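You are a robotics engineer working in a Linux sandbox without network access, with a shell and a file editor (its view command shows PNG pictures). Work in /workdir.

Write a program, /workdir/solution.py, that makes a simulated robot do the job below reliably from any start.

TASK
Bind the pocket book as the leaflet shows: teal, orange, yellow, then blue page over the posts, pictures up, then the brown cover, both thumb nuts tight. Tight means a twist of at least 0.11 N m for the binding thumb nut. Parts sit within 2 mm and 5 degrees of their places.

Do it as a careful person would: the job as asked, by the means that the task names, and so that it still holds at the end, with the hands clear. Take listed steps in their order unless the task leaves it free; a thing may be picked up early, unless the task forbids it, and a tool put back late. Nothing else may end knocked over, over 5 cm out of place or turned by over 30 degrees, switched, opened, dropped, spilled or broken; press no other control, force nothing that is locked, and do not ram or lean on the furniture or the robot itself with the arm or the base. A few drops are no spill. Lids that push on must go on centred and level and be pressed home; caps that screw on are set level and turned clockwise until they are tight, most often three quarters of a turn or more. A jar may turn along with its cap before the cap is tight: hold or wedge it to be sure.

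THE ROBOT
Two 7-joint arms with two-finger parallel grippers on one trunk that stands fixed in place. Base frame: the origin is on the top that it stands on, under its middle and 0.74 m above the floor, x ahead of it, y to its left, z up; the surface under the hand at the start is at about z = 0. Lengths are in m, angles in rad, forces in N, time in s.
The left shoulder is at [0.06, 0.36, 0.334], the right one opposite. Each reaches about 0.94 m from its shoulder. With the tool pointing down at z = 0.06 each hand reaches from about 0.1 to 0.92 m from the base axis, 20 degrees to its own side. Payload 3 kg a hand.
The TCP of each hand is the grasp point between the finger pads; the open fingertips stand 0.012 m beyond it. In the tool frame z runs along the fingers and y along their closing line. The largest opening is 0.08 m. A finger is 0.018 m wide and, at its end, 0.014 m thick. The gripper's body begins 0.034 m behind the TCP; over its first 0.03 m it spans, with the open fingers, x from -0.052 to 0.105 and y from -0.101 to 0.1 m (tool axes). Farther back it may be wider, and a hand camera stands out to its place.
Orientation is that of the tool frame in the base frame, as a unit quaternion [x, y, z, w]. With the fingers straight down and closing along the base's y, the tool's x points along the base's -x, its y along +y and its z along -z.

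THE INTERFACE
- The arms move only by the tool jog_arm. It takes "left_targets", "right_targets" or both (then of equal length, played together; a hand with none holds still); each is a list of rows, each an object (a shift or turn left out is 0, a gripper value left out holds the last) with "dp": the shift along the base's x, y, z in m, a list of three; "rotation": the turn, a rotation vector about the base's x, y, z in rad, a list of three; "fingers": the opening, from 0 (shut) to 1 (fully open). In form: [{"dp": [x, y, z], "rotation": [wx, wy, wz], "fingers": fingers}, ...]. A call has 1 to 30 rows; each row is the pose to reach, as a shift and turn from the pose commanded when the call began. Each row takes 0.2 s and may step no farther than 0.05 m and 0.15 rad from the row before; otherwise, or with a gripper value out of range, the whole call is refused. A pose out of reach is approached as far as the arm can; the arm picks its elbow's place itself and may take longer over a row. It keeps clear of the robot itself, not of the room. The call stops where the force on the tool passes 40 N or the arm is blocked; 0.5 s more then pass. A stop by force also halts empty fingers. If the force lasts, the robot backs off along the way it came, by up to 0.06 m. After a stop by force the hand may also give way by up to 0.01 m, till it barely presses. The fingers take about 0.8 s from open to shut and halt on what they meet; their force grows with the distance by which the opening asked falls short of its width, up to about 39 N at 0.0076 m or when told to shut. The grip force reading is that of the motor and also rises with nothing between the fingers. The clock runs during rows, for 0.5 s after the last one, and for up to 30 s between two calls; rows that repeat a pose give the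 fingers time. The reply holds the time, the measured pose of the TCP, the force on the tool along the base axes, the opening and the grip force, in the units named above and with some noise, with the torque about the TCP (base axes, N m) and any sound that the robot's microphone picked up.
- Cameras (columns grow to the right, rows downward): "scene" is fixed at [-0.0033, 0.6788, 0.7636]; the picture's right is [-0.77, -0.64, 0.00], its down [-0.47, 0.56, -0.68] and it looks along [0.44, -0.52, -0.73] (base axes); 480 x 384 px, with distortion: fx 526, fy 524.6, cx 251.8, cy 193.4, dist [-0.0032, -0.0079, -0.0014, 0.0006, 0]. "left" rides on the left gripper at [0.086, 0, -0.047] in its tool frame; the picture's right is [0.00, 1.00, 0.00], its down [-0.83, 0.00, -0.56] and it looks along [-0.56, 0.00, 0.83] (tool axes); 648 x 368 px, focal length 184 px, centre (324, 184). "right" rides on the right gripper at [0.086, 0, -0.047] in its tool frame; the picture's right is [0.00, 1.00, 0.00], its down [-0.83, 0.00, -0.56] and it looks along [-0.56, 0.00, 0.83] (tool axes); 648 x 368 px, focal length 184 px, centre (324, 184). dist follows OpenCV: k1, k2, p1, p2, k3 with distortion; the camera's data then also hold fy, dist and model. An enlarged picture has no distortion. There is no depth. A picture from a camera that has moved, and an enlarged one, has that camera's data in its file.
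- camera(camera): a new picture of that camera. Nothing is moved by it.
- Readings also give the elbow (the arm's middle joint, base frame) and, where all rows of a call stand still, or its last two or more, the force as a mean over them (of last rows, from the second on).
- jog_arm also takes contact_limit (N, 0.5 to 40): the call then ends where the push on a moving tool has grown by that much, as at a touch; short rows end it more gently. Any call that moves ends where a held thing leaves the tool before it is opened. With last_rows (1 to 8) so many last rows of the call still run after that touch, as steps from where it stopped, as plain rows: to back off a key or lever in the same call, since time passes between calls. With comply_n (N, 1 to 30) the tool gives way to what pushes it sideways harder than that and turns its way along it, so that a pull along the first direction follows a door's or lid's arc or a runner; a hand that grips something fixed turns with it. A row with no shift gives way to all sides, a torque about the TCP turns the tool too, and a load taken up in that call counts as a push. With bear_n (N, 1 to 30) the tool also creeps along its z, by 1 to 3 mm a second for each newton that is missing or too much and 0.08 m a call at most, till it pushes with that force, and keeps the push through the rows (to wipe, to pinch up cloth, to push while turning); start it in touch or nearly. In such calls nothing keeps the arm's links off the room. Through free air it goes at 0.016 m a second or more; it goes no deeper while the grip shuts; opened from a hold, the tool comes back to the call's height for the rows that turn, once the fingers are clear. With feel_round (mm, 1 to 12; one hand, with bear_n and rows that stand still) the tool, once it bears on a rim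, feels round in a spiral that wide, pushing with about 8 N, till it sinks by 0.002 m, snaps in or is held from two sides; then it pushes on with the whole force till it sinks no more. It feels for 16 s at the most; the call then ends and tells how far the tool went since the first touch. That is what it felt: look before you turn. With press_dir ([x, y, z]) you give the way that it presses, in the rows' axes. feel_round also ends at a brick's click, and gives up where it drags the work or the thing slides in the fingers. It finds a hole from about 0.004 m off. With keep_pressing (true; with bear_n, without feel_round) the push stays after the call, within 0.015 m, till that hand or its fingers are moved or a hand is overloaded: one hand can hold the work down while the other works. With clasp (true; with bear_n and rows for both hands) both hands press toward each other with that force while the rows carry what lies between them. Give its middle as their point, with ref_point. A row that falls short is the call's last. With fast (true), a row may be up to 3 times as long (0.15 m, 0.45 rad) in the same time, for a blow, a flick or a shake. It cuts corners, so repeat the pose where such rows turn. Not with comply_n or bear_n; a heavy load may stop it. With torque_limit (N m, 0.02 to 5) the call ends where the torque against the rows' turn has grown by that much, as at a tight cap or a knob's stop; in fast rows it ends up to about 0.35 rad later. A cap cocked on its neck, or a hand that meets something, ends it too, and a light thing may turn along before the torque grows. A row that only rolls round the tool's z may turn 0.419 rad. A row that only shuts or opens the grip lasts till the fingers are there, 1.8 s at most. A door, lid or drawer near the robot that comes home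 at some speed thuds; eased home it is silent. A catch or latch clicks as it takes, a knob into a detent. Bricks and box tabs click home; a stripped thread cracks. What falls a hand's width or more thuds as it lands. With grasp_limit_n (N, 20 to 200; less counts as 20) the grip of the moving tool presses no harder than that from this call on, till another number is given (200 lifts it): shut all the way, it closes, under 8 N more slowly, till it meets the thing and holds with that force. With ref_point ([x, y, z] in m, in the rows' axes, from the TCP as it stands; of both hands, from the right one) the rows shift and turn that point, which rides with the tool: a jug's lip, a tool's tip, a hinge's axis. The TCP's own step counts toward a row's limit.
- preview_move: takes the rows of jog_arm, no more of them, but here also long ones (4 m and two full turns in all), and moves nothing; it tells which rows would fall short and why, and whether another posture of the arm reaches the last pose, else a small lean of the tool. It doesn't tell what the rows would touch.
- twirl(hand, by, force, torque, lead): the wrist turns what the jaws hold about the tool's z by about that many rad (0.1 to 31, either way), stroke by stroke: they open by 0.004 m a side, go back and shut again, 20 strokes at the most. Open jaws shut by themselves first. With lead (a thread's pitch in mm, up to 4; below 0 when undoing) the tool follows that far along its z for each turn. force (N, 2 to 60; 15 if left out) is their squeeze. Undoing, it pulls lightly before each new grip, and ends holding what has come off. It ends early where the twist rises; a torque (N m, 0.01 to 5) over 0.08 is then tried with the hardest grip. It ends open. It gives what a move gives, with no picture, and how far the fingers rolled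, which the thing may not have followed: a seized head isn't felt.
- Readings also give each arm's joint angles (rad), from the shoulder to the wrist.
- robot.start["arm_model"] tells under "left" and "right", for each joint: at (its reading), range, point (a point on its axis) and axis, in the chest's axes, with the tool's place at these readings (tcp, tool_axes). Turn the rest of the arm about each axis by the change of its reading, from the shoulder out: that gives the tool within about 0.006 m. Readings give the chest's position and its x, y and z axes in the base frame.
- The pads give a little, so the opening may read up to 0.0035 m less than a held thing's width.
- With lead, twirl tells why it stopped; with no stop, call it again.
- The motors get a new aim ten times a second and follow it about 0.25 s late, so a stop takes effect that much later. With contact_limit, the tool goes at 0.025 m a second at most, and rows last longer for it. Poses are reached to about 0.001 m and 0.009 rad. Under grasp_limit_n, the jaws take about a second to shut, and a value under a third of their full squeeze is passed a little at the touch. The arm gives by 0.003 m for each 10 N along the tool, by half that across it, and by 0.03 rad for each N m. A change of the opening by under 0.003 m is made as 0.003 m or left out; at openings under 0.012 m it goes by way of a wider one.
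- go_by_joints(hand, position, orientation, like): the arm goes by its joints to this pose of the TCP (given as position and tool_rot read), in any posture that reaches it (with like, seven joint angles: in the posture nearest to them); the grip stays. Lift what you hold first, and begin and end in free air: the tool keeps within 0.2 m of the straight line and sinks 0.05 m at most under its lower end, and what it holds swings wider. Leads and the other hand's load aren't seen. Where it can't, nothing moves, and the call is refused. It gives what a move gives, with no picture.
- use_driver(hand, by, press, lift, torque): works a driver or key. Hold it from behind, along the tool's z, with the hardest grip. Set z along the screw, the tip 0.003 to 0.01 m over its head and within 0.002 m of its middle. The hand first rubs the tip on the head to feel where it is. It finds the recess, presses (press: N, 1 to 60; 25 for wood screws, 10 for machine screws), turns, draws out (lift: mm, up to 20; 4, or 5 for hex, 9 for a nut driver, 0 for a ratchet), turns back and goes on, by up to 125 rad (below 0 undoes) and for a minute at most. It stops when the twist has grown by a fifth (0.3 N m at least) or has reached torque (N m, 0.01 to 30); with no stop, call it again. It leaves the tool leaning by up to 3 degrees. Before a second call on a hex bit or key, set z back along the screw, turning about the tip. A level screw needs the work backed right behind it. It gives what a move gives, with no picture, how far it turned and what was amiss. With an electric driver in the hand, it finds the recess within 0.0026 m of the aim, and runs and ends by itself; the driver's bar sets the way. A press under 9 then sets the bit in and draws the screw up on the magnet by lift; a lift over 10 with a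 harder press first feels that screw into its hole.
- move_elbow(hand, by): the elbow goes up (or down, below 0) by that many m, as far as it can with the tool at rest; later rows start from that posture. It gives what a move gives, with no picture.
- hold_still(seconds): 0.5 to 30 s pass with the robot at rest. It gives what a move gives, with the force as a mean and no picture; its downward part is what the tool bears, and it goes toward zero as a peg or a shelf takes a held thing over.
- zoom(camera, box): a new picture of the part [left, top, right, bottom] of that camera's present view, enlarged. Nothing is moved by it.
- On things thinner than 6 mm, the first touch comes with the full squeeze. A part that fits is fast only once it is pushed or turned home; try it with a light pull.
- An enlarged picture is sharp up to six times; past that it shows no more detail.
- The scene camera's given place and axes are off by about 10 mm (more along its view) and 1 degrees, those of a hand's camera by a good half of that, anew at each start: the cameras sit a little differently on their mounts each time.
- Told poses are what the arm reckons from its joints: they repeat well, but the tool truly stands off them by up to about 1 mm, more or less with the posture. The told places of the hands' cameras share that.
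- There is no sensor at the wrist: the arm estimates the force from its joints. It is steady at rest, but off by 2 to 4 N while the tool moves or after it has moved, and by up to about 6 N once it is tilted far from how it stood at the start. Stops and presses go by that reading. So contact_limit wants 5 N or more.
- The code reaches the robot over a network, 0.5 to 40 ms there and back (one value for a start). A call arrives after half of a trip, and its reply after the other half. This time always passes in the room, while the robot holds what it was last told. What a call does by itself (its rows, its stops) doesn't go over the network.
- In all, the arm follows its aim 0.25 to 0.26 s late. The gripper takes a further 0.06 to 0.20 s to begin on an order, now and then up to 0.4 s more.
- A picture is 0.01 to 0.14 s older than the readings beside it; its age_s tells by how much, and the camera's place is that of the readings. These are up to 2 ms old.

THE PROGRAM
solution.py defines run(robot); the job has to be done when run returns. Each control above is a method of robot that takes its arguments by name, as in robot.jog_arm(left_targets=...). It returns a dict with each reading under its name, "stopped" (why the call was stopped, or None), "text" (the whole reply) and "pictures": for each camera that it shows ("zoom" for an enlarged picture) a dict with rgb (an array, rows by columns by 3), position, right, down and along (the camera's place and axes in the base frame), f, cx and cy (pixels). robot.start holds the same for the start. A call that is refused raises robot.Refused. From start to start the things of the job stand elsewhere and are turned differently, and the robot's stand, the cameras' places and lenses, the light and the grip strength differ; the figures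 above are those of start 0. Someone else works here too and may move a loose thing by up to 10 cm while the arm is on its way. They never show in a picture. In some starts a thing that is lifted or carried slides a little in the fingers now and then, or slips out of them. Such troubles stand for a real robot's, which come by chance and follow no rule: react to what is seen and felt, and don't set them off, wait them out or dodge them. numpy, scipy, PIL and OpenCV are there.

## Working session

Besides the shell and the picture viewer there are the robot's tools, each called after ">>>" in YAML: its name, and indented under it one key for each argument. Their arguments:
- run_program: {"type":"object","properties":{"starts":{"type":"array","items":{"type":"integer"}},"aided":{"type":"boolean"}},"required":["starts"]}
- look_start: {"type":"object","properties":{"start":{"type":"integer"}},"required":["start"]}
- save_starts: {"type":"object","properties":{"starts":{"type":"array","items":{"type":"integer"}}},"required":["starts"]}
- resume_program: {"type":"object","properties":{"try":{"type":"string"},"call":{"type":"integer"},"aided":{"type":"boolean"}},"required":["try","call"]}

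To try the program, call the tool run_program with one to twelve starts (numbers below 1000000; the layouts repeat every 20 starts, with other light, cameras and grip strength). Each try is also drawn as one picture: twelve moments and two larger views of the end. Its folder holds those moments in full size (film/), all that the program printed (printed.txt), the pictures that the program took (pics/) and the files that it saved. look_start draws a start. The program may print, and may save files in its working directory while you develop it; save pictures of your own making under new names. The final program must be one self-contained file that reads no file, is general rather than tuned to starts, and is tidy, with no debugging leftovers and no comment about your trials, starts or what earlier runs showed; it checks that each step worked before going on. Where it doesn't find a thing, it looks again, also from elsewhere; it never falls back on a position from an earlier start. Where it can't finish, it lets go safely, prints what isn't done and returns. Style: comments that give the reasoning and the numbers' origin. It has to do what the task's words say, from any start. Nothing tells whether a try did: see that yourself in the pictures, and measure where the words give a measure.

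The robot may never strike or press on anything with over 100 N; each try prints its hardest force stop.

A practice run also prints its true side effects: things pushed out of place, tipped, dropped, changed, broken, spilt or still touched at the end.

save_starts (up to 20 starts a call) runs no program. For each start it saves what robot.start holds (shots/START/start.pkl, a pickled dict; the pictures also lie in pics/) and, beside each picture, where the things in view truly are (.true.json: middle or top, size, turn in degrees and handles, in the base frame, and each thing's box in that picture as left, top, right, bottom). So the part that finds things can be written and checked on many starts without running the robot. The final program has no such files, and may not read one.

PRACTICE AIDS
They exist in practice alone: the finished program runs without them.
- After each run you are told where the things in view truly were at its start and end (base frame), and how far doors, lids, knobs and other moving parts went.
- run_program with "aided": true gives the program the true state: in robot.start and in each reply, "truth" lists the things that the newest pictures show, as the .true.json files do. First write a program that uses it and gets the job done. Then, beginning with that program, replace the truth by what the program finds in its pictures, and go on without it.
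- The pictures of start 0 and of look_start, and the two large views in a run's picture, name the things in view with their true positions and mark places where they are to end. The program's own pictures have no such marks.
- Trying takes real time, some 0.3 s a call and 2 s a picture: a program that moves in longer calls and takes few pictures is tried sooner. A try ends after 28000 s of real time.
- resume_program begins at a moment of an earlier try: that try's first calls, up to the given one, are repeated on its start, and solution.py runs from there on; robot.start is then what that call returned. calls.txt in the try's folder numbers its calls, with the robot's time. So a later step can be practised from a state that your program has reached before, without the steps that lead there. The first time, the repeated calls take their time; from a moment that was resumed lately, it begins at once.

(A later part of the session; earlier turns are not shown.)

View /workdir/runs/039_start27/film.png

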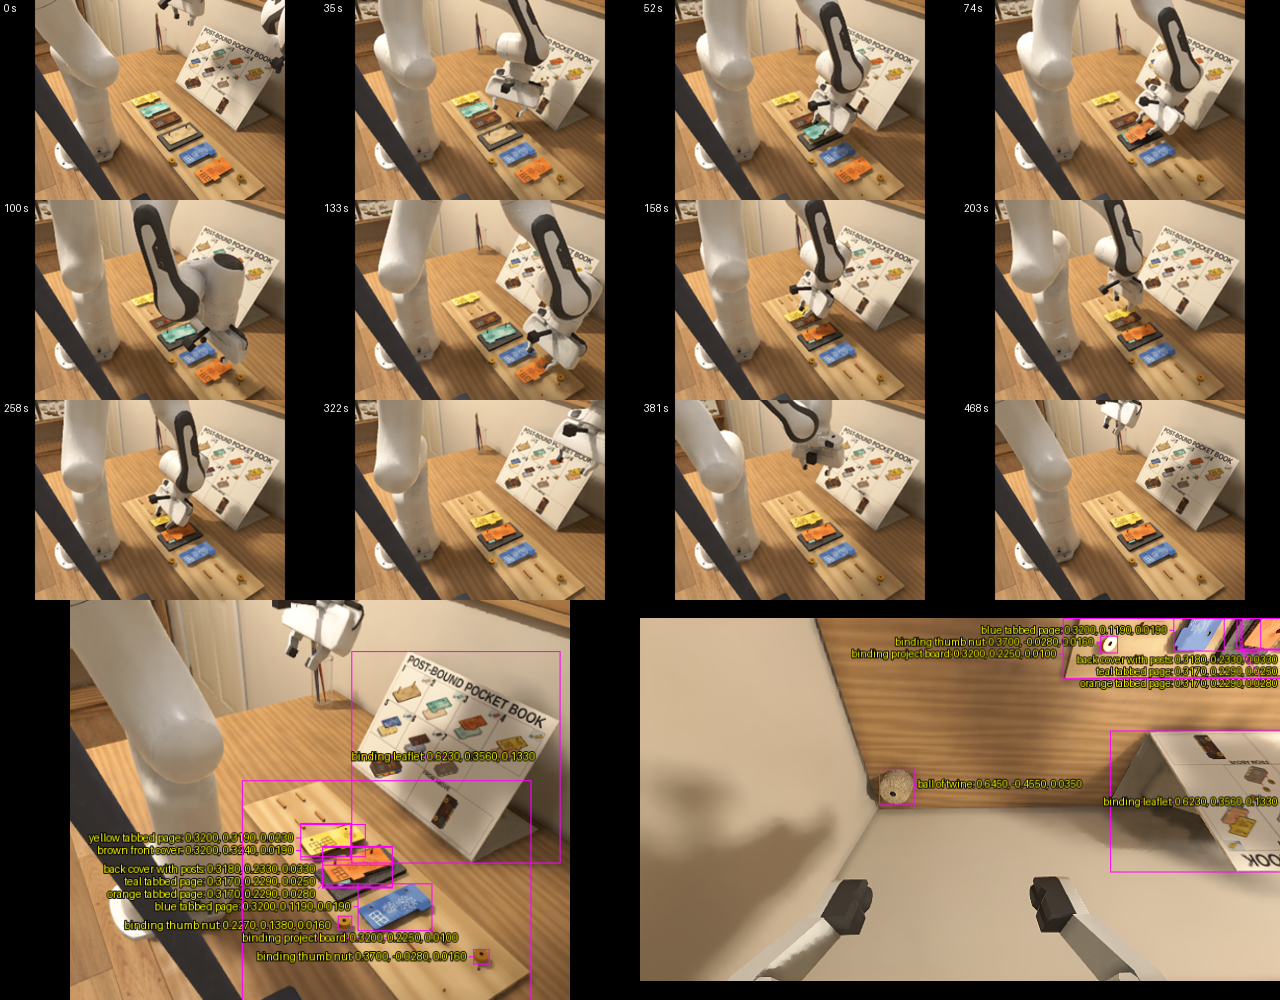

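```bash
cd /workdir && awk '$1>=21 && $1<=124' runs/039_start27/dbg.txt | grep -v "spot\|nuts \[" | cut -c1-215; cat dev/vt.py; cat dev/sheet.py; ls runs/039_start27/pics | head -80 | tr '\n' ' '
```

```text
 21  21.8 calibrated left [ 0.44  0.44  7.68 -0.33  0.33 -0.19] [0.83 0.86 0.82 0.84] book@[320.4 225.2  19.2  -0.1  -0.2   0.4] err[ 0.3  0.2 -0.1] yaw 0.4 tilt 0/0 board@[320.5 225.    0.5  -0.5  -0.2   0.4] err[ 
 21  21.8 posts [ 0.03 -0.02  0.06  0.15  0.19  0.08] [320.39 225.14  19.25   0.     0.     0.49]
 21  21.8 STAGE pages leaflet@[527.6 379.9   0.    0.  -60.    0. ] err[ -96.7   19.9 -132.2] yaw 0.0 tilt 60/0 cpu 18
 21  21.8 seated? 186.5 [-6.63 -6.58] 0.002
 25  37.6 track 0.91 moved [ 0.65  0.22  0.72  0.12 -0.07 -0.16] teal@[320.3 411.8  17.4   0.   -0.1   0.4] err[ 0.3  0.8 -0.1] yaw 0.4 tilt 0/0
 25  37.6 grip [   0.      0.     11.99   -0.   -145.62   -0.  ] 0.066 at [ 320.24  411.84   29.38    0.47 -145.73    0.09]
 28  40.9 track 0.91 moved [-0.39 -0.23 -0.21 -0.08 -0.19 -0.  ] teal@[319.9 411.6  17.2  -0.   -0.3   0.4] err[-0.1  0.6 -0.3] yaw 0.4 tilt 0/0
 29  43.0    newkey left_mean force [0.2, 1.42, 0.85]
 29  43.0    newkey right_mean force [1.19, 0.32, -0.41]
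 32  45.2 book 0.8 moved [ 0.03  0.49 -0.07  0.28 -0.05 -0.04] book@[320.4 225.6  19.1   0.1  -0.2   0.4] err[ 0.3  0.6 -0.2] yaw 0.4 tilt 0/0
 35  46.7 track 0.9 moved [-0.48  0.58 -0.04  0.45  0.07  0.05] teal@[319.4 225.5  57.2   0.6   0.2   0.5] err[-0.6  0.5 -0.3] yaw 0.5 tilt 1/1
 37  49.5    move left at [ 322.3   224.5    50.2     0.61 -145.56    0.3 ] miss [ 0.65 -0.15 10.67] F [0.2 0.8 1. ] stopped in row 6 (left hand): the force on the tool changed by as much as was asked; the commanded
 38  49.5 track 0.9 moved [ 0.23  0.07  0.28 -0.09  0.01  0.06] teal@[321.3 225.1  38.5   0.2  -0.2   0.5] err[ 0.3  0.1 -0. ] yaw 0.5 tilt 0/0
 38  49.5 threading 0.93 [15.17 15.47] tips 0.0235 stopped in row 6 (left hand): the force on the tool changed by as much as was asked; the commanded pose now lies on the row's line, as far along as the tool got
 40  50.8 track 0.91 moved [ 0.29 -0.05 -0.15  0.16  0.17 -0.05] teal@[320.8 225.1  58.1  -0.1   0.2   0.5] err[-0.2  0.1 -0.4] yaw 0.5 tilt 0/0
 43  54.2 track 0.9 moved [ 0.05 -0.17  0.42 -0.03 -0.1   0.03] teal@[320.5 225.3  27.6   0.3  -0.1   0.5] err[0.5 0.3 0.1] yaw 0.5 tilt 0/0
 43  54.2 threading 0.19 [4.33 4.53] tips 0.0235 None
 46  56.2 track 0.92 moved [ 0.22  0.09  0.42  0.14 -0.09 -0.01] teal@[320.6 225.2  23.7   0.1  -0.1   0.5] err[0.6 0.2 0.2] yaw 0.5 tilt 0/0
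 46  56.2 seated? 0.24 [0.4  0.52] 0.003
 46  56.2 book 0.83 moved [ 0.24  0.09  0.49 -0.05  0.05 -0.07] book@[320.6 225.2  19.7  -0.    0.1   0.4] err[0.6 0.2 0.4] yaw 0.4 tilt 0/0
 46  56.2 posts [ 0.02  0.12 -0.02  0.05 -0.05 -0.24] [320.65 225.35  19.72   0.     0.     0.17]
 46  56.2 seated? 186.09 [-9.4  -9.29] 0.002
 50  58.4 track 0.92 moved [-1.24 -0.18  0.03 -0.02 -0.05  0.02] orange@[320.5  39.2  17.4  -0.1  -0.1   0.3] err[ 0.5  0.2 -0.1] yaw 0.3 tilt 0/0
 50  58.4 grip [  14.      0.     11.99   -0.   -145.62   -0.  ] 0.066 at [ 334.46   39.28   29.45    0.39 -145.76    0.27]
 53  61.7 track 0.91 moved [-0.46 -0.06 -0.28  0.08 -0.07  0.02] orange@[320.   39.1  17.2  -0.   -0.2   0.4] err[ 0.1  0.1 -0.3] yaw 0.4 tilt 0/0
 57  65.8 book 0.68 moved [-0.56  0.25 -0.8  -0.23 -0.06  0.09] book@[320.1 225.5  18.9  -0.3  -0.    0.5] err[ 0.1  0.5 -0.4] yaw 0.5 tilt 0/0
 60  67.3 track 0.47 moved [-0.51  1.2  -3.35 -0.23 -3.45 -0.92] orange@[320.1 226.4  54.6  -0.3  -3.7  -0.6] err[-1.   1.4  3.1] yaw -0.6 tilt 4/8
 62  70.1    move left at [ 337.3   224.7    60.      0.44 -137.69   -1.33] miss [ 0.16  0.12 15.34] F [-0.8  0.8  0.6] stopped in row 4 (left hand): the force on the tool changed by as much as was asked; the comman
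 63  70.1 track 0.89 moved [ 0.11 -0.05 -0.79  0.67 -6.47  0.07] orange@[320.9 225.4  42.8   0.5  -6.4   0.2] err[-0.2  0.3  0.3] yaw 0.2 tilt 6/6
 63  70.1 threading 0.46 [11.95 20.44] tips 0.0205 stopped in row 4 (left hand): the force on the tool changed by as much as was asked; the commanded pose now lies on the row's line, as far along as the tool got
 65  71.3 track 0.87 moved [ 0.37  0.07 -0.6   0.16  0.03 -0.01] orange@[320.8 225.2  62.1   0.6  -6.4   0.2] err[-0.3  0.2 -0.4] yaw 0.2 tilt 6/6
 67  74.0    move left at [ 338.9   224.6    57.7    -0.14 -131.33   -0.72] miss [ 0.4  -0.19 13.6 ] F [-1.  -1.3  0.4] stopped in row 5 (left hand): the force on the tool changed by as much as was asked; the comman
 68  74.0 track 0.64 moved [ -0.15   0.04  -1.42   1.97 -10.93   0.35] orange@[320.9 225.3  40.4   2.  -11.    0.4] err[-0.3  0.2  0.7] yaw 0.4 tilt 11/12
 68  74.0 threading 0.86 [ 7.   21.45] tips 0.0205 stopped in row 5 (left hand): the force on the tool changed by as much as was asked; the commanded pose now lies on the row's line, as far along as the tool got
 70  75.5 track 0.87 moved [ 0.4  -0.44 -0.33 -0.59 -1.56 -0.17] orange@[321.  225.   64.1   1.4 -12.5   0.1] err[-0.3 -0.   0.5] yaw 0.1 tilt 13/12
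 70  75.5 SETBACK the orange sheet has slid too far in the fingers
 73  80.6    move left at [ 341.1    39.4    32.8    -0.69 -119.17    1.11] miss [0.2  0.03 1.22] F [-1.7  1.3  1.9] stopped in row 6 (left hand): the force on the tool changed by as much as was asked; the commanded
 87  94.7 found 0.89 orange@[320.6  39.2  17.1  -0.   -0.2   0.5] err[ 0.7  0.2 -0.4] yaw 0.5 tilt 0/0
 87  94.7 track 0.0 moved [ 0.  0.  0.  0.  0. -0.] yellow@[319.1 495.4  17.4   0.2  -0.    0.5] err[-0.8  0.4 -0.1] yaw 0.5 tilt 0/0
 87  94.7 track 0.77 moved [-1.63  0.32 -0.71  0.14 -0.16  0.1 ] blue@[319.8 123.1  16.9   0.1  -0.2   0.4] err[-0.2  0.1 -0.7] yaw 0.4 tilt 0/0
 87  94.7 track 0.0 moved [ 0.  0.  0. -0.  0.  0.] brown@[321.  328.3  16.1  -0.3   0.1   0.6] err[ 1.   1.3 -0.9] yaw 0.6 tilt 0/0
 87  94.7 seated? 186.41 [-9.77 -9.54] 0.003
 93 107.4 book 0.41 moved [-2.24  4.77  0.23 -0.16  0.5  -2.4 ] book@[318.4 230.   20.   -0.2   0.6  -2. ] err[ 0.5 -3.   0.7] yaw 5.0 tilt 1/0
104 124.1 posts [-0.07 -0.02 -0.12  0.07 -0.44 -0.18] [318.1  233.28  19.1    0.     0.    -6.72]
104 124.1 seated? 198.79 [-9.14 -8.91] 0.003
108 132.9 track 0.91 moved [ 0.04  0.06  0.12 -0.    0.04  0.  ] orange@[320.7  39.2  17.2  -0.   -0.1   0.5] err[ 0.7  0.2 -0.3] yaw 0.5 tilt 0/0
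108 132.9 grip [  14.      0.     11.99   -0.   -145.62   -0.  ] 0.066 at [ 334.64   39.35   29.22    0.61 -145.76    0.26]
111 136.4 track 0.91 moved [-0.6  -0.07  0.06  0.02 -0.12  0.04] orange@[320.1  39.1  17.3  -0.   -0.3   0.5] err[ 0.1  0.1 -0.2] yaw 0.5 tilt 0/0
115 140.2 book 0.65 moved [-0.92  0.1   0.07 -0.08 -0.44  0.12] book@[317.3 233.5  19.3  -0.2   0.   -6.4] err[-0.7  0.5 -0. ] yaw 0.6 tilt 0/0
118 142.5 track 0.88 moved [ 0.55  0.33 -5.15  2.43 -7.82 -0.07] orange@[318.4 233.8  52.3   1.7  -7.8  -7. ] err[-0.3 -0.2 -0.3] yaw 0.0 tilt 8/8
121 146.1 track 0.89 moved [-0.34  0.04  0.51  0.01 -0.23  0.14] orange@[317.5 233.5  28.2  -0.    0.   -6.6] err[-0.   0.6  0.7] yaw 0.4 tilt 0/0
121 146.1 threading 0.75 [2.07 2.06] tips 0.0205 None
124 148.1 track 0.91 moved [-0.33 -0.    0.38  0.03 -0.1   0.21] orange@[317.8 233.3  26.5   0.   -0.1  -6.5] err[ 0.3  0.3 -0. ] yaw 0.5 tilt 0/0
124 148.1 seated? 0.41 [0.32 0.46] 0.002
124 148.1 book 0.85 moved [-0.3  -0.01  0.3   0.01 -0.11  0.17] book@[317.8 233.3  19.4   0.   -0.1  -6.5] err[-0.2  0.3  0.1] yaw 0.5 tilt 0/0
124 148.1 posts [-0.17  0.08 -0.05 -0.01  0.11 -0.32] [317.63 233.41  19.34   0.     0.    -6.87]
124 148.1 seated? 266.98 [-11.9  -11.87] 0.004
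import sys,pickle,time,types,glob
import numpy as np, cv2
np.set_printoptions(precision=2,suppress=True,linewidth=200)
for f in sorted(glob.glob('/workdir/src/[a-c]_*.py')): exec(compile(open(f).read(),f,'exec'))
PALM=Thing('p',make_palm().blocks[:1])
def H(): return types.SimpleNamespace(correction=np.eye(4))
def mkview(t,hand,w=0.08): return View(t[2],hand,[make_fingers(w).at(t[3]),PALM.at(t[3])])
def p6(T): return np.r_[T[:3,3]*1000,np.degrees(turn_of(T))]
def tr(truth,name): return [t for t in truth if name in t['name']]
def tpose(t):
    dy=0.004 if 'tabbed' in t['name'] else 0
    T=level((t['centre'][0],t['centre'][1],t['foot_top_z'][0]),np.radians(t['yaw']+90))
    return T@pose((0,dy,0))
def draw(view,things,others=(),s=1,rot=True):
    im=cv2.resize(view.rgb.astype(np.uint8),None,fx=s,fy=s,interpolation=cv2.INTER_CUBIC)
    for t in things:
        P,px,d,n=view.outline(t,[o for o in [*things,*others] if o is not t])
        if not len(P): continue
        off,w=view.find_edges(px,n,np.maximum(0.5*MM*view.f/d,0.8))
        for q,ww in zip(px,w): cv2.circle(im,tuple(np.round(((q+0.5)*s-0.5)*16).astype(int)),12,(0,255,0) if ww>0.4 else (255,0,255),-1,cv2.LINE_AA,4)
    return cv2.rotate(im,cv2.ROTATE_180) if rot else im
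def sheet(ims,cols,fn='/tmp/s.png',s=1):
    ims=list(ims)
    while len(ims)%cols: ims.append(ims[0]*0)
    S=np.vstack([np.hstack(ims[k:k+cols]) for k in range(0,len(ims),cols)])
    if s!=1: S=cv2.resize(S,None,fx=s,fy=s,interpolation=cv2.INTER_AREA)
    cv2.imwrite(fn,S[...,::-1])
def ortho(view,T,x0,x1,y0,y1,z,res):
    xs=np.arange(x1,x0,-res); ys=np.arange(y1,y0,-res)
    X,Y=np.meshgrid(xs,ys,indexing='ij'); P=carry(T,np.stack([X,Y,0*X+z],-1)*MM)
    return view.colours(view.project(P)[0]).astype(np.uint8)
def resid(thing,views,sel,others=()):
    out=[]
    for v in views:
        P,px,d,n=v.outline(thing,others)
        if not len(P): continue
        off,w=v.find_edges(px,n,np.maximum(0.6*MM*v.f/d,1)); loc=carry(inverse(thing.pose),P)*1000
        for name,f,outward in sel:
            m=f(loc)&(w>0.3)
            if m.any():
                o=outward(loc[m]); g=((v.project(P[m]+MM*(o@thing.pose[:3,:3].T))[0]-px[m])*n[m]).sum(1)
                k=np.abs(g)>0.4*MM*v.f/d[m]
                out+=[(name,a) for a in off[m][k]/g[k]]
    return {nm:(round(float(np.median([a for n_,a in out if n_==nm])),2),sum(n_==nm for n_,a in out)) for nm,_,_ in sel if any(n_==nm for n_,a in out)}
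def wood_of(views): return np.median(np.concatenate([tones(v.rgb)[::4,::4,1:].reshape(-1,2) for v in views]),0)
def load_run(d):
    """views of a run: list of (record, View)"""
    from PIL import Image
    out=[]
    R=pickle.load(open(d+'/views.pkl','rb'))
    F=sorted(glob.glob(d+'/pics/*_zoom.png'),key=lambda f:int(f.split('/')[-1].split('_')[0]))[-len(R):]
    for r,fn in zip(R,F):
        rgb=np.array(Image.open(fn).convert('RGB'))
        h=types.SimpleNamespace(correction=r['correction'],wood=r['wood'])
        T=r['told']
        v=View(dict(rgb=rgb,f=r['f'],cx=r['centre'][0]+.5,cy=r['centre'][1]+.5,right=T[:3,0],down=T[:3,1],along=T[:3,2],position=T[:3,3]),h,[make_fingers(r['opening']).at(r['tool']),PALM.at(r['tool'])])
        out.append((r,v))
    return out
def rec_things(r):
    o=[]
    for n,p in r['things']:
        t={'board':make_board,'nut':make_nut,'book':lambda:make_book(r['bound'])}.get(n,lambda:make_sheet(n))()
        o.append(t.at(p))
    return o
import pickle,sys,re
from PIL import Image, ImageDraw
import numpy as np
def sheet(ims,name,cols=3,scale=1.0):
    w,h=int(648*scale),int(368*scale)
    W=Image.new('RGB',(w*cols,h*((len(ims)+cols-1)//cols)))
    for k,(tag,rgb) in enumerate(ims):
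        im=Image.fromarray(rgb).rotate(180).resize((w,h),Image.LANCZOS); ImageDraw.Draw(im).text((3,3),tag,fill=(255,0,255)); W.paste(im,((k%cols)*w,(k//cols)*h))
    W.save(name)
if __name__=='__main__':
    o=pickle.load(open(sys.argv[1]+'/log.pkl','rb'))
    sel=[(f'{i} {t[0]}',t[2]['rgb']) for i,t in enumerate(o) if re.search(sys.argv[2],f'{i} {t[0]}')]
    sheet(sel,'/tmp/s.png',int(sys.argv[3]) if len(sys.argv)>3 else 3,float(sys.argv[4]) if len(sys.argv)>4 else 0.75)
    print(len(sel))
000_left.json 000_left.png 000_right.json 000_right.png 000_scene.json 000_scene.png 008_zoom.json 008_zoom.png 009_zoom.json 009_zoom.png 010_zoom.json 010_zoom.png 014_zoom.json 014_zoom.png 017_zoom.json 017_zoom.png 021_zoom.json 021_zoom.png 024_zoom.json 024_zoom.png 029_zoom.json 029_zoom.png 033_zoom.json 033_zoom.png 037_zoom.json 037_zoom.png 041_zoom.json 041_zoom.png 044_zoom.json 044_zoom.png 046_zoom.json 046_zoom.png 050_zoom.json 050_zoom.png 053_zoom.json 053_zoom.png 058_zoom.json 058_zoom.png 061_zoom.json 061_zoom.png 066_zoom.json 066_zoom.png 069_zoom.json 069_zoom.png 073_zoom.json 073_zoom.png 075_zoom.json 075_zoom.png 079_zoom.json 079_zoom.png 081_zoom.json 081_zoom.png 092_zoom.json 092_zoom.png 093_zoom.json 093_zoom.png 094_zoom.json 094_zoom.png 098_zoom.json 098_zoom.png 101_zoom.json 101_zoom.png 105_zoom.json 105_zoom.png 109_zoom.json 109_zoom.png 113_zoom.json 113_zoom.png 114_zoom.json 114_zoom.png 115_zoom.json 115_zoom.png 118_zoom.json 118_zoom.png 122_zoom.json 122_zoom.png 127_zoom.json 127_zoom.png 130_zoom.json 130_zoom.png 
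```

```bash
cd /workdir && for d in runs/024_* runs/025_* runs/039_*; do echo "== $d"; awk '/ grip \[/{g=$0; n=0; f=1} f&&/ book 0\./{b=1} f&&b&&/ track /{print substr($0,1,150); f=0;b=0} /left the tool/&&/SETBACK/{print substr($0,1,100)}' $d/dbg.txt | grep -v "nut@" | sed -e 's/@\[[^]]*\]//' | awk '{$2="";print}' | cut -c1-120; done
```

```text
== runs/024_start3
25  track 0.9 moved [-0.44 -0.12 0.4 -0.52 0.07 -0.2 ] teal err[ 0. -0.6 -1.3] yaw -0.3 tilt 1/1
41  track 0.89 moved [-0.44 -0.06 0.52 0.45 0.11 0.03] orange err[ 0. -0.4 -0.2] yaw -0.1 tilt 1/1
57  track 0.85 moved [-0.79 0.11 -3.67 -2.22 6.7 0.26] yellow err[-0.3 -1.1 -0.6] yaw -0.0 tilt 7/8
85  track 0.9 moved [-0.34 -0.16 0.3 0.73 0.12 -0.12] yellow err[-0.7 -0.9 -0.2] yaw -0.2 tilt 1/0
101  track 0.88 moved [-0.38 0.06 -2.32 -0.35 0.71 -0.06] blue err[-0.7 -0.1 -0.7] yaw -0.2 tilt 1/1
117  track 0.91 moved [ 0.09 -0.25 0.21 -0.03 0.3 -0.46] brown err[-0.5 -0.4 -0.8] yaw 0.1 tilt 0/0
== runs/024_start9
25  track 0.91 moved [ 0.37 0.07 0.18 -0.2 0.11 -0.11] teal err[0.1 0.1 0.3] yaw -0.2 tilt 0/0
41  track 0.9 moved [-0.18 -0.3 0.17 -0.32 0.22 -0.31] orange err[0. 0. 0.9] yaw -0.3 tilt 1/1
57  track 0.91 moved [ 0.13 -0.33 0.46 -0.2 0.19 0.19] yellow err[ 0.4 -0.2 0.9] yaw -0.3 tilt 0/1
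73  track 0.9 moved [ 0.14 -0.23 0.27 -0.56 0.08 0. ] blue err[-0.2 -0.1 0.8] yaw 0.5 tilt 0/1
89  track 0.92 moved [-0.15 -0.65 0.35 0.26 -0.04 0.12] brown err[-0.1 -1.1 0.5] yaw -0.2 tilt 0/0
== runs/025_start0
25  track 0.91 moved [ 0.03 0.01 0.01 -0.1 0.07 -0.08] teal err[ 0.5 -0.5 0.3] yaw 0.2 tilt 0/0
41  track 0.88 moved [-0.09 0.49 0.07 0.39 0.06 -0.02] orange err[-0.1 0.4 -0.2] yaw 0.3 tilt 1/0
57  track 0.89 moved [ 0.67 0.23 0.58 1.01 -0.11 -0.01] yellow err[ 0.8 -0.3 -0.5] yaw 0.1 tilt 1/0
73  track 0.89 moved [-0.27 -0.3 0.1 -0.23 0.47 -0.07] blue err[ 0.3 0.1 -0.1] yaw -0.3 tilt 0/1
88  SETBACK the left hand was stopped: stopped in row 4 (left hand): the held thing left the t
108  track 0.92 moved [-0.12 0.26 -0.09 0.18 -0.24 -0.06] brown err[-0.2 0.3 -0.2] yaw 0.5 tilt 7/7
116  track 0.93 moved [ 0.2 -0.04 0.59 0.26 0.17 0.12] brown err[ 0.4 0.3 -0.1] yaw 0.3 tilt 0/1
== runs/025_start1
25  track 0.91 moved [-0.15 -0.62 -0.1 -0.5 0.12 0. ] teal err[-0.2 -1. 0.6] yaw 0.4 tilt 0/1
41  track 0.9 moved [ 0.02 -0.96 0.06 0.46 0.1 0.21] orange err[-0.5 -0.6 0.7] yaw 0.8 tilt 1/0
62  track 0.89 moved [ 0.38 -0.26 0.3 -0.44 -0.15 0.23] yellow err[-0.4 -0.2 0.7] yaw 0.6 tilt 0/1
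78  track 0.9 moved [ 0.17 -0.42 0.43 -0.68 0.06 0.06] blue err[ 0.1 -0.2 1.2] yaw 0.4 tilt 1/1
94  track 0.93 moved [-0.01 -0.46 -0.05 0.3 0.12 0.54] brown err[ 0.1 -0.9 1.1] yaw -0.0 tilt 0/0
== runs/025_start17
25  track 0.91 moved [0.09 0.02 0.11 0.23 0.07 0.58] teal err[ 0. -0.6 -0.7] yaw 0.7 tilt 0/0
41  track 0.91 moved [ 0.05 -0.51 -0.08 0.24 -0.04 -0.04] orange err[ 0.1 -0.4 -0. ] yaw 0.2 tilt 0/0
57  track 0.89 moved [ 0.03 -0.33 0.24 0.05 0.02 0.14] yellow err[ 0. -0.7 0.1] yaw 0.2 tilt 0/1
73  track 0.89 moved [-0.01 -0.24 0.12 -0.14 0.09 0.13] blue err[ 0.2 -0.8 0.3] yaw 0.2 tilt 0/1
89  track 0.93 moved [-0.05 -0.06 0.25 0.13 0.24 0.03] brown err[ 0.5 0. -0. ] yaw 0.0 tilt 0/1
== runs/025_start9
25  track 0.92 moved [ 0.12 0.2 -0.32 0.17 -0.01 -0.02] teal err[ 0.1 -0.3 0.3] yaw 0.1 tilt 0/0
41  track 0.9 moved [-0.12 -0.22 0.1 -0.18 0.21 -0.02] orange err[ 0.6 -0.8 0.3] yaw 0.1 tilt 0/0
57  track 0.9 moved [ 0.25 -0.08 0.35 0.64 -0.05 -0.12] yellow err[ 0.4 -0. 0.7] yaw 0.0 tilt 1/1
73  track 0.91 moved [-0.16 -0.21 0.03 0.25 0.24 0.01] blue err[0.1 0.1 0.9] yaw -0.3 tilt 0/0
89  track 0.93 moved [ 0.32 -0.15 0.41 0.02 0.13 0.01] brown err[ 0.4 -0.2 0.3] yaw 0.0 tilt 0/0
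== runs/039_start21
35  track 0.91 moved [ 0.22 -0.15 0.07 -0.62 -0.06 0.04] teal err[-0.4 -0.2 -0.6] yaw 0.0 tilt 1/0
55  track 0.91 moved [ 0.07 -0.14 -0.09 -0.12 0.23 -0.01] orange err[ 0. -0.2 -0.1] yaw 0.1 tilt 0/0
75  track 0.9 moved [ 0.15 -0.25 0.22 -0.32 -0.13 0.21] yellow err[-0.1 -0.5 -0.1] yaw 0.3 tilt 0/1
95  track 0.9 moved [ 0.1 -0.38 0.05 -0.78 0.35 0.08] blue err[-0.3 -0.4 0.1] yaw 0.6 tilt 1/1
115  track 0.92 moved [-0.13 -0.49 -0.19 -0.48 -0.01 -0.11] brown err[-0.4 -0.2 -0.5] yaw -0.1 tilt 0/1
== runs/039_start27
35  track 0.9 moved [-0.48 0.58 -0.04 0.45 0.07 0.05] teal err[-0.6 0.5 -0.3] yaw 0.5 tilt 1/1
60  track 0.47 moved [-0.51 1.2 -3.35 -0.23 -3.45 -0.92] orange err[-1. 1.4 3.1] yaw -0.6 tilt 4/8
118  track 0.88 moved [ 0.55 0.33 -5.15 2.43 -7.82 -0.07] orange err[-0.3 -0.2 -0.3] yaw 0.0 tilt 8/8
134  SETBACK the left hand was stopped: stopped in row 10 (left hand): the held thing left the
162  track 0.88 moved [-0.46 0.35 -0.47 0.09 -0.2 0.04] yellow err[0.6 0.5 0.2] yaw 0.6 tilt 5/5
172  SETBACK the left hand was stopped: stopped in row 7 (left hand): the held thing left the t
201  track 0.9 moved [-0.14 0.36 -0.42 0.28 -0.07 -0.04] yellow err[-0.1 0.3 0.2] yaw 0.1 tilt 0/0
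211  track 0.45 moved [ 0.11 1.67 -0.53 1.26 9.35 2.62] yellow err[ -0.8 1.3 -13.9] yaw -0.4 tilt 9/6
277  track 0.89 moved [-0.36 0.46 -0.53 0.17 -0.09 -0.03] yellow err[ 0.9 0. -0.2] yaw 0.8 tilt 0/0
307  track 0.88 moved [-0.45 0.33 -0.49 0.32 0.01 -0.02] yellow err[0.8 0.9 0. ] yaw 0.8 tilt 0/0
317  track 0.86 moved [-0.51 -1.41 2.69 0.67 -3.67 -2.61] yellow err[0.1 0. 0.1] yaw 0.5 tilt 4/3
355  track 0.88 moved [-0.42 -0.06 0.22 0.31 -0.04 -1.88] yellow err[-0.2 0.3 0.5] yaw 0.3 tilt 0/0
== runs/039_start37
35  track 0.89 moved [-0.12 0.25 0.2 0.03 0.04 0.26] teal err[-0.1 0. 0.6] yaw -0.5 tilt 0/0
55  track 0.87 moved [-0.28 0.11 0.65 0.35 0.3 -0.18] orange err[0.3 0.1 0.2] yaw 0.3 tilt 0/0
75  track 0.9 moved [ 0.08 0.24 0.28 0.54 -0.05 0.02] yellow err[ 0.2 -0.3 0.1] yaw -0.5 tilt 1/0
95  track 0.86 moved [-0.38 0.63 0.63 1.04 0.26 -0.06] blue err[-0.2 0.1 0.1] yaw -0.6 tilt 1/1
115  track 0.89 moved [ 0.42 -0.06 0.33 0.24 0.28 -0. ] brown err[ 0.1 -0.3 0.3] yaw -0.6 tilt 1/0
== runs/039_start38
35  track 0.89 moved [ 0.07 0.39 -0.09 0.25 0.09 -0.01] teal err[-0.3 -0.3 -0.9] yaw 0.5 tilt 0/0
55  track 0.87 moved [-0.21 0.12 -0.07 0.34 0.33 0.22] orange err[ 0.2 0. -0.4] yaw 0.9 tilt 0/0
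75  track 0.89 moved [ 0.57 -0.14 0.5 0.79 0.03 -0.1 ] yellow err[ 0.2 -0.1 -0.1] yaw 0.4 tilt 1/0
95  track 0.88 moved [-0.2 -0.27 1. 0.97 0.37 0.2 ] blue err[ 0.2 -0.9 -0.1] yaw 0.6 tilt 1/1
115  track 0.9 moved [ 0.14 -0.1 0.24 0.15 0.15 0.04] brown err[-0.2 -0.5 -1.4] yaw 0.1 tilt 0/1
```

```bash
cd /workdir && cat src/b_sight.py src/c_search.py
```

```text
# ---------------------------------------------------------------- pictures

class View:
    """A picture of a hand's camera. Its place is the told one, corrected by
    what that hand has learned about its camera's mount."""

    def __init__(self, picture, hand, hiders=()):
        self.rgb = np.asarray(picture["rgb"], np.float32)
        self.f = float(picture["f"])
        self.centre = np.array([picture["cx"], picture["cy"]], float) - 0.5
        self.told = np.eye(4)
        self.told[:3, :3] = Rotation.from_matrix(
            np.array([picture["right"], picture["down"], picture["along"]]).T).as_matrix()
        self.told[:3, 3] = picture["position"]
        self.hand, self.hiders = hand, hiders

    @property
    def frame(self):
        return self.told @ self.hand.correction

    def project(self, points):
        """The pixels of points, and their depths."""
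        local = carry(inverse(self.frame), points)
        depth = np.maximum(local[..., 2], 1e-3)
        return self.centre + self.f * local[..., :2] / depth[..., None], depth

    def shows(self, pixels, margin=2):
        limit = np.array(self.rgb.shape[1::-1]) - 1 - margin
        return ((pixels >= margin) & (pixels <= limit)).all(-1)

    def colours(self, pixels):
        """The colours at a two-dimensional array of pixels."""
        return cv2.remap(self.rgb, pixels.astype(np.float32), None, cv2.INTER_LINEAR,
                         borderMode=cv2.BORDER_REPLICATE)

    def outline(self, thing, others):
        """The visible points of a thing's edges: places, pixels, depths and
        the edges' normals in the picture."""
        eye = self.frame[:3, 3]
        points, tangents = thing.edges(eye)
        pixels, depth = self.project(points)
        along = self.project(points + MM * tangents)[0] - pixels
        # An edge that runs toward the camera is too short in the picture to tell anything.
        keep = self.shows(pixels) & (np.linalg.norm(along, axis=1) > 0.25 * MM * self.f / depth)
        for hider in [thing, *self.hiders, *others]:
            if keep.any():
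                keep[keep] = ~hider.hides(points[keep], eye)
        return points[keep], pixels[keep], depth[keep], unit(along[keep]) @ [[0, 1], [-1, 0]]

    def find_edges(self, pixels, normals, spread):
        """Look across each expected edge for steps in colour. Gives how far off
        they lie (a mean that favours strong steps within about spread pixels)
        and a weight from 0 to 1 for having found one."""
        blur = max(1.0, 0.12 * spread.mean())
        reach = int(2.5 * spread.mean() + 3 * blur + 2)
        offsets = np.arange(-reach, reach + 1)
        line = pixels[:, None] + offsets[:, None] * normals[:, None]
        aside = 1.5 * blur * (normals @ [[0, 1], [-1, 0]])[:, None]
        profile = sum(self.colours(line + k * aside) for k in (-1, 0, 1)) / 3
        slope = ndimage.gaussian_filter1d(profile, blur, axis=1, order=1) * 2.5 * max(blur, 1.3)
        # A shadow changes brightness but hardly hue, so a change of hue counts more.
        smooth = ndimage.gaussian_filter1d(profile, blur, axis=1)
        tone = unit(smooth + 10)
        plain = (slope ** 2).sum(2)
        hue = plain - (slope * tone).sum(2) ** 2
        step = np.sqrt(np.maximum(plain + 6 * hue, 0))
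        before, here, after = step[:, :-2], step[:, 1:-1], step[:, 2:]
        peak = (here > before) & (here >= after)
        where = offsets[1:-1] + peak * (after - before) / np.maximum(4 * here - 2 * before - 2 * after, 1e-9)
        here = here / (smooth[:, 1:-1].mean(2) + 40)
        # Wood grain and camera noise give steps of up to about 0.15.
        strength = peak * here ** 3 / (here ** 3 + 0.25 ** 3) * np.sqrt(here / (here.max(1, keepdims=True) + 1e-9))
        votes = strength * np.exp(-0.5 * (where / spread[:, None]) ** 2)
        total = votes.sum(1)
        return (votes * where).sum(1) / (total + 1e-9), np.minimum(total, 1)


def support(thing, views, others=(), tolerance=0.5 * MM):
    """The share of a thing's visible edges that the pictures bear out."""
    weights = [np.zeros(10)]   # a glimpse of a few points is no proof
    for view in views:
        _, pixels, depth, normals = view.outline(thing, others)
        if len(pixels):
            weights.append(view.find_edges(pixels, normals, np.maximum(tolerance * view.f / depth, 0.8))[1])
    return np.concatenate(weights).mean()


def fit(things, slacks, views, reach, others=(), calibrate=False):
    """Move things till their edges lie on the edges in the pictures.

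    A thing's slack says how far it may be from its present pose (m and rad,
    in its own axes); reach is how far off the edges are looked for at first.
    With calibrate, the mount of the camera that took the views is fitted too."""
    hand = views[0].hand
    priors = [thing.pose.copy() for thing in things]
    stiffness = np.concatenate(slacks) ** -2.0
    if calibrate:
        # The task gives a hand camera's error as a good half of 10 mm and 1 degree.
        stiffness = np.concatenate([stiffness, np.repeat([6 * MM, 0.012], 3) ** -2.0])
    for spread in [reach, *np.geomspace(reach, 0.3 * MM, 9), 0.3 * MM]:
        strays = [inverse(prior) @ thing.pose for prior, thing in zip(priors, things)]
        strays += [hand.correction] * calibrate
        normal = np.diag(stiffness)
        pull = -stiffness * np.concatenate([[*s[:3, 3], *turn_of(s)] for s in strays])
        for view in views:
            frame = view.frame
            for k, thing in enumerate(things):
                hiders = [*others, *(t for t in things if t is not thing)]
                points, pixels, depth, normals = view.outline(thing, hiders)
                if not len(points):
                    continue
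                window = np.maximum(spread * view.f / depth, 1.0)
                offset, weight = view.find_edges(pixels, normals, window)
                # How far an edge moves in the picture for a move of its point, in camera axes.
                slant = (normals * (pixels - view.centre)).sum(1) / view.f
                gain = np.column_stack([normals, -slant]) * (view.f / depth)[:, None]
                own = gain @ frame[:3, :3].T @ thing.pose[:3, :3]
                rows = np.zeros((len(points), len(stiffness)))
                rows[:, 6 * k:6 * k + 6] = np.hstack([own, np.cross(carry(inverse(thing.pose), points), own)])
                if calibrate:
                    rows[:, -6:] = -np.hstack([gain, np.cross(carry(inverse(frame), points), gain)])
                weighted = rows * (weight / window ** 2)[:, None]
                normal += weighted.T @ rows
                pull += weighted.T @ offset
        steps = np.linalg.solve(normal, pull).reshape(-1, 6)
        for thing, step in zip(things, steps):
            thing.pose = thing.pose @ pose(step[:3], step[3:])
        if calibrate:
            hand.correction = hand.correction @ pose(steps[-1, :3], steps[-1, 3:])


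# ---------------------------------------------------------------- searching

# Hues as log(red / green) and log(blue / green), less those of the table's
# wood in the same camera. That takes out the light and the camera's cast.
# Yellow has a second entry for where it is so bright that it washes out.
HUES = [("table", 0, 0), ("plywood", -0.09, 0.03), ("back", -0.12, 0.12), ("board", -0.18, 0.29),
        ("teal", -0.45, 0.28), ("orange", 0.23, -0.30), ("yellow", -0.15, -0.28), ("yellow", -0.25, -0.07),
        ("blue", -0.48, 0.68), ("brown", 0.04, 0.18), ("nut", 0.04, -0.55)]


def tones(rgb):
    """Brightness and the two hue values, all logarithmic."""
    logs = np.log(rgb + 8)
    return np.stack([logs.mean(-1), logs[..., 0] - logs[..., 1], logs[..., 2] - logs[..., 1]], -1)


def likeness(hues, name):
    """From 0 to 1: how much more the hues look like this thing's than like any other's."""
    odds = [np.exp(-((hues - hue) ** 2).sum(-1) / (2 * 0.1 ** 2)) + 1e-30 for _, *hue in HUES]
    return sum(odd for odd, entry in zip(odds, HUES) if entry[0] == name) / sum(odds)


class Chart:
    """What some views show of a plane, drawn to scale: its hues, brightness and edges."""

    def __init__(self, views, plane, size, cell=2 * MM):
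        self.plane, self.cell = plane, cell
        x, y = np.meshgrid(*[np.arange(-side / 2, side / 2, cell) for side in size], indexing="ij")
        points = carry(plane, np.stack([x, y, 0 * x], -1))
        self.points = points
        self.hues = np.zeros((*x.shape, 2), np.float32)
        self.light = np.zeros(x.shape, np.float32)
        self.edges = np.zeros(x.shape, np.complex64)
        best = np.zeros(x.shape)
        for view in views:
            eye = view.frame[:3, 3]
            pixels, depth = view.project(points)
            seen = view.shows(pixels)
            if not seen.any():
                continue
            for hider in view.hiders:
                seen[seen] = ~hider.hides(points[seen], eye)
            soft = cv2.GaussianBlur(view.rgb, (0, 0), max(0.5, 0.35 * cell * view.f / np.median(depth)))
            tone = tones(cv2.remap(soft, pixels.astype(np.float32), None, cv2.INTER_LINEAR,
                                   borderMode=cv2.BORDER_REPLICATE))
            # Squaring doubles the slope's angle, so that an edge's two sides count alike.
            slope = np.gradient(tone * (1, 2.5, 2.5), axis=0) + 1j * np.gradient(tone * (1, 2.5, 2.5), axis=1)
            doubled = (slope ** 2).sum(-1)
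            # Each cell is taken from the view that sees it best.
            detail = ndimage.binary_erosion(seen) * view.f / np.linalg.norm(points - eye, axis=-1) ** 2
            better = detail > best
            best[better] = detail[better]
            self.hues[better] = (tone[..., 1:] - view.hand.wood)[better]
            self.light[better] = (tone[..., 0] - np.median(tone[..., 0][seen]))[better]
            self.edges[better] = (doubled / (np.abs(doubled) + 0.1 ** 2))[better]

    def search(self, name, shape, count):
        """The best places for a block's outline filled with the named hue: a list
        of scores (0 to 2) and poses in the plane. Half turns aren't told apart."""
        like = likeness(self.hues, name).astype(np.float32)
        radius = int(np.hypot(*shape.half[:2]) / self.cell) + 4
        steps = np.arange(-radius, radius + 1) * self.cell
        grid = np.stack([*np.meshgrid(steps, steps, indexing="ij"), np.zeros((len(steps),) * 2)], -1)
        pillar = Block((0, 0), 2 * shape.half[:2] / MM, (-500, 500), shape.radius / MM)
        yaws = [0.0] if shape.round else np.radians(np.arange(-90, 90, 5))

        def match(field, kernel):
            return cv2.filter2D(np.ascontiguousarray(field), -1, kernel.astype(np.float32),
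                                borderType=cv2.BORDER_CONSTANT)

        scores = []
        for yaw in yaws:
            gap = pillar.gap(carry(level((0, 0, 0), -yaw), grid)) / self.cell
            band = np.exp(-0.5 * (gap / 0.8) ** 2)
            slope = np.gradient(gap, axis=0) + 1j * np.gradient(gap, axis=1)
            rim = band / band.sum() * slope ** 2
            inside, around = gap < -0.5, (gap > 1) & (gap < 3.5)
            scores.append(match(self.edges.real, rim.real) + match(self.edges.imag, rim.imag)
                          + match(like, inside / inside.sum() - 0.5 * around / around.sum()))
        score, which = np.max(scores, 0), np.argmax(scores, 0)
        found = []
        for _ in range(count):
            i, j = np.unravel_index(score.argmax(), score.shape)
            found.append((score[i, j], pose(self.points[i, j], turn_of(self.plane)) @ level((0, 0, 0), yaws[which[i, j]])))
            near = int(15 * MM / self.cell)
            score[max(i - near, 0):i + near + 1, max(j - near, 0):j + near + 1] = -1
        return found


# How far a fit may move a thing from its guess: x, y, z in m, then the turns in rad.
FLAT = np.array([0.01, 0.01, 0.001, 0.005, 0.005, 0.1])
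LOOSE = np.array([0.01, 0.01, 0.01, 0.3, 0.3, 0.2])


def best_fit(thing, guesses, slack, views, reach, others, enough=1.0):
    """Fit a thing from each guess in turn, or till one's support is enough.
    Leaves it at the best result and gives that one's support."""
    best = -1
    for guess in guesses:
        twin = thing.at(guess)
        # A guess at the wrong height is right in one view only, so that one comes first.
        for some in [views[:1], views][:len(views)]:
            fit([twin], [slack], some, reach, others)
        score = support(twin, views, others)
        if score > best:
            best, thing.pose = score, twin.pose
        if best >= enough:
            break
    return best


def along_sight(frame, view, height):
    """A pose slid along the camera's line of sight to a height."""
    sight = view.frame[:3, 3] - frame[:3, 3]
    return pose(sight * (height - frame[2, 3]) / sight[2]) @ frame


def sheet_guesses(top, thickness, leaning=False):
    """Ways for a flat part to lie with the middle of its top face at a pose."""
    leans = [(0, 0, 0)] + leaning * [(0.35, 0, 0), (-0.35, 0, 0), (0, 0.2, 0), (0, -0.2, 0), (np.pi, 0, 0)]
    half = pose((0, 0, -thickness * MM / 2))
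    return [top @ half @ level((0, 0, 0), yaw) @ pose(turn=lean) @ half for yaw in (0, np.pi) for lean in leans]


def nut_guesses(middle):
    """Ways for a nut to lie round a point: upright, leaning, on its side or upside down."""
    return [level(middle, 2 * np.pi * k / count) @ pose(turn=(0, lean, 0)) @ pose((0, 0, -8 * MM))
            for lean, count in [(0, 1), (np.pi / 4, 8), (np.pi / 2, 8), (np.pi, 1)] for k in range(count)]


def find_leaflet(chart):
    """The leaflet is a large white patch, and white has the hue of the board's grey mat.
    Of the lines that touch the patch from the robot's side, its foot is the one nearest its middle."""
    white = ndimage.binary_opening(likeness(chart.hues, "board") > 0.5, iterations=2)
    labels, count = ndimage.label(white)
    large = [k for k in range(1, count + 1) if (labels == k).sum() * chart.cell ** 2 > 0.06 ** 2]
    if not large:
        return None
    points = chart.points[np.isin(labels, large)]
    spans = {yaw: carry(level((0, 0, 0), -yaw), points) for yaw in np.radians(np.arange(-25, 26))}
    yaw = min(spans, key=lambda yaw: spans[yaw][:, 0].mean() - spans[yaw][:, 0].min())
    front = spans[yaw][:, 0].min()
    foot = spans[yaw][spans[yaw][:, 0] < front + 0.03, 1]
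    # The fingers may hide either end, so what isn't seen of its width is added on both sides.
    width = LEAFLET_WIDTH + abs(LEAFLET_WIDTH - np.ptp(foot) / MM)
    return make_leaflet(width).at(level((0, 0, 0), yaw)
                                  @ pose((front, (foot.min() + foot.max()) / 2, 0), (0, -np.pi / 3, 0)))
```

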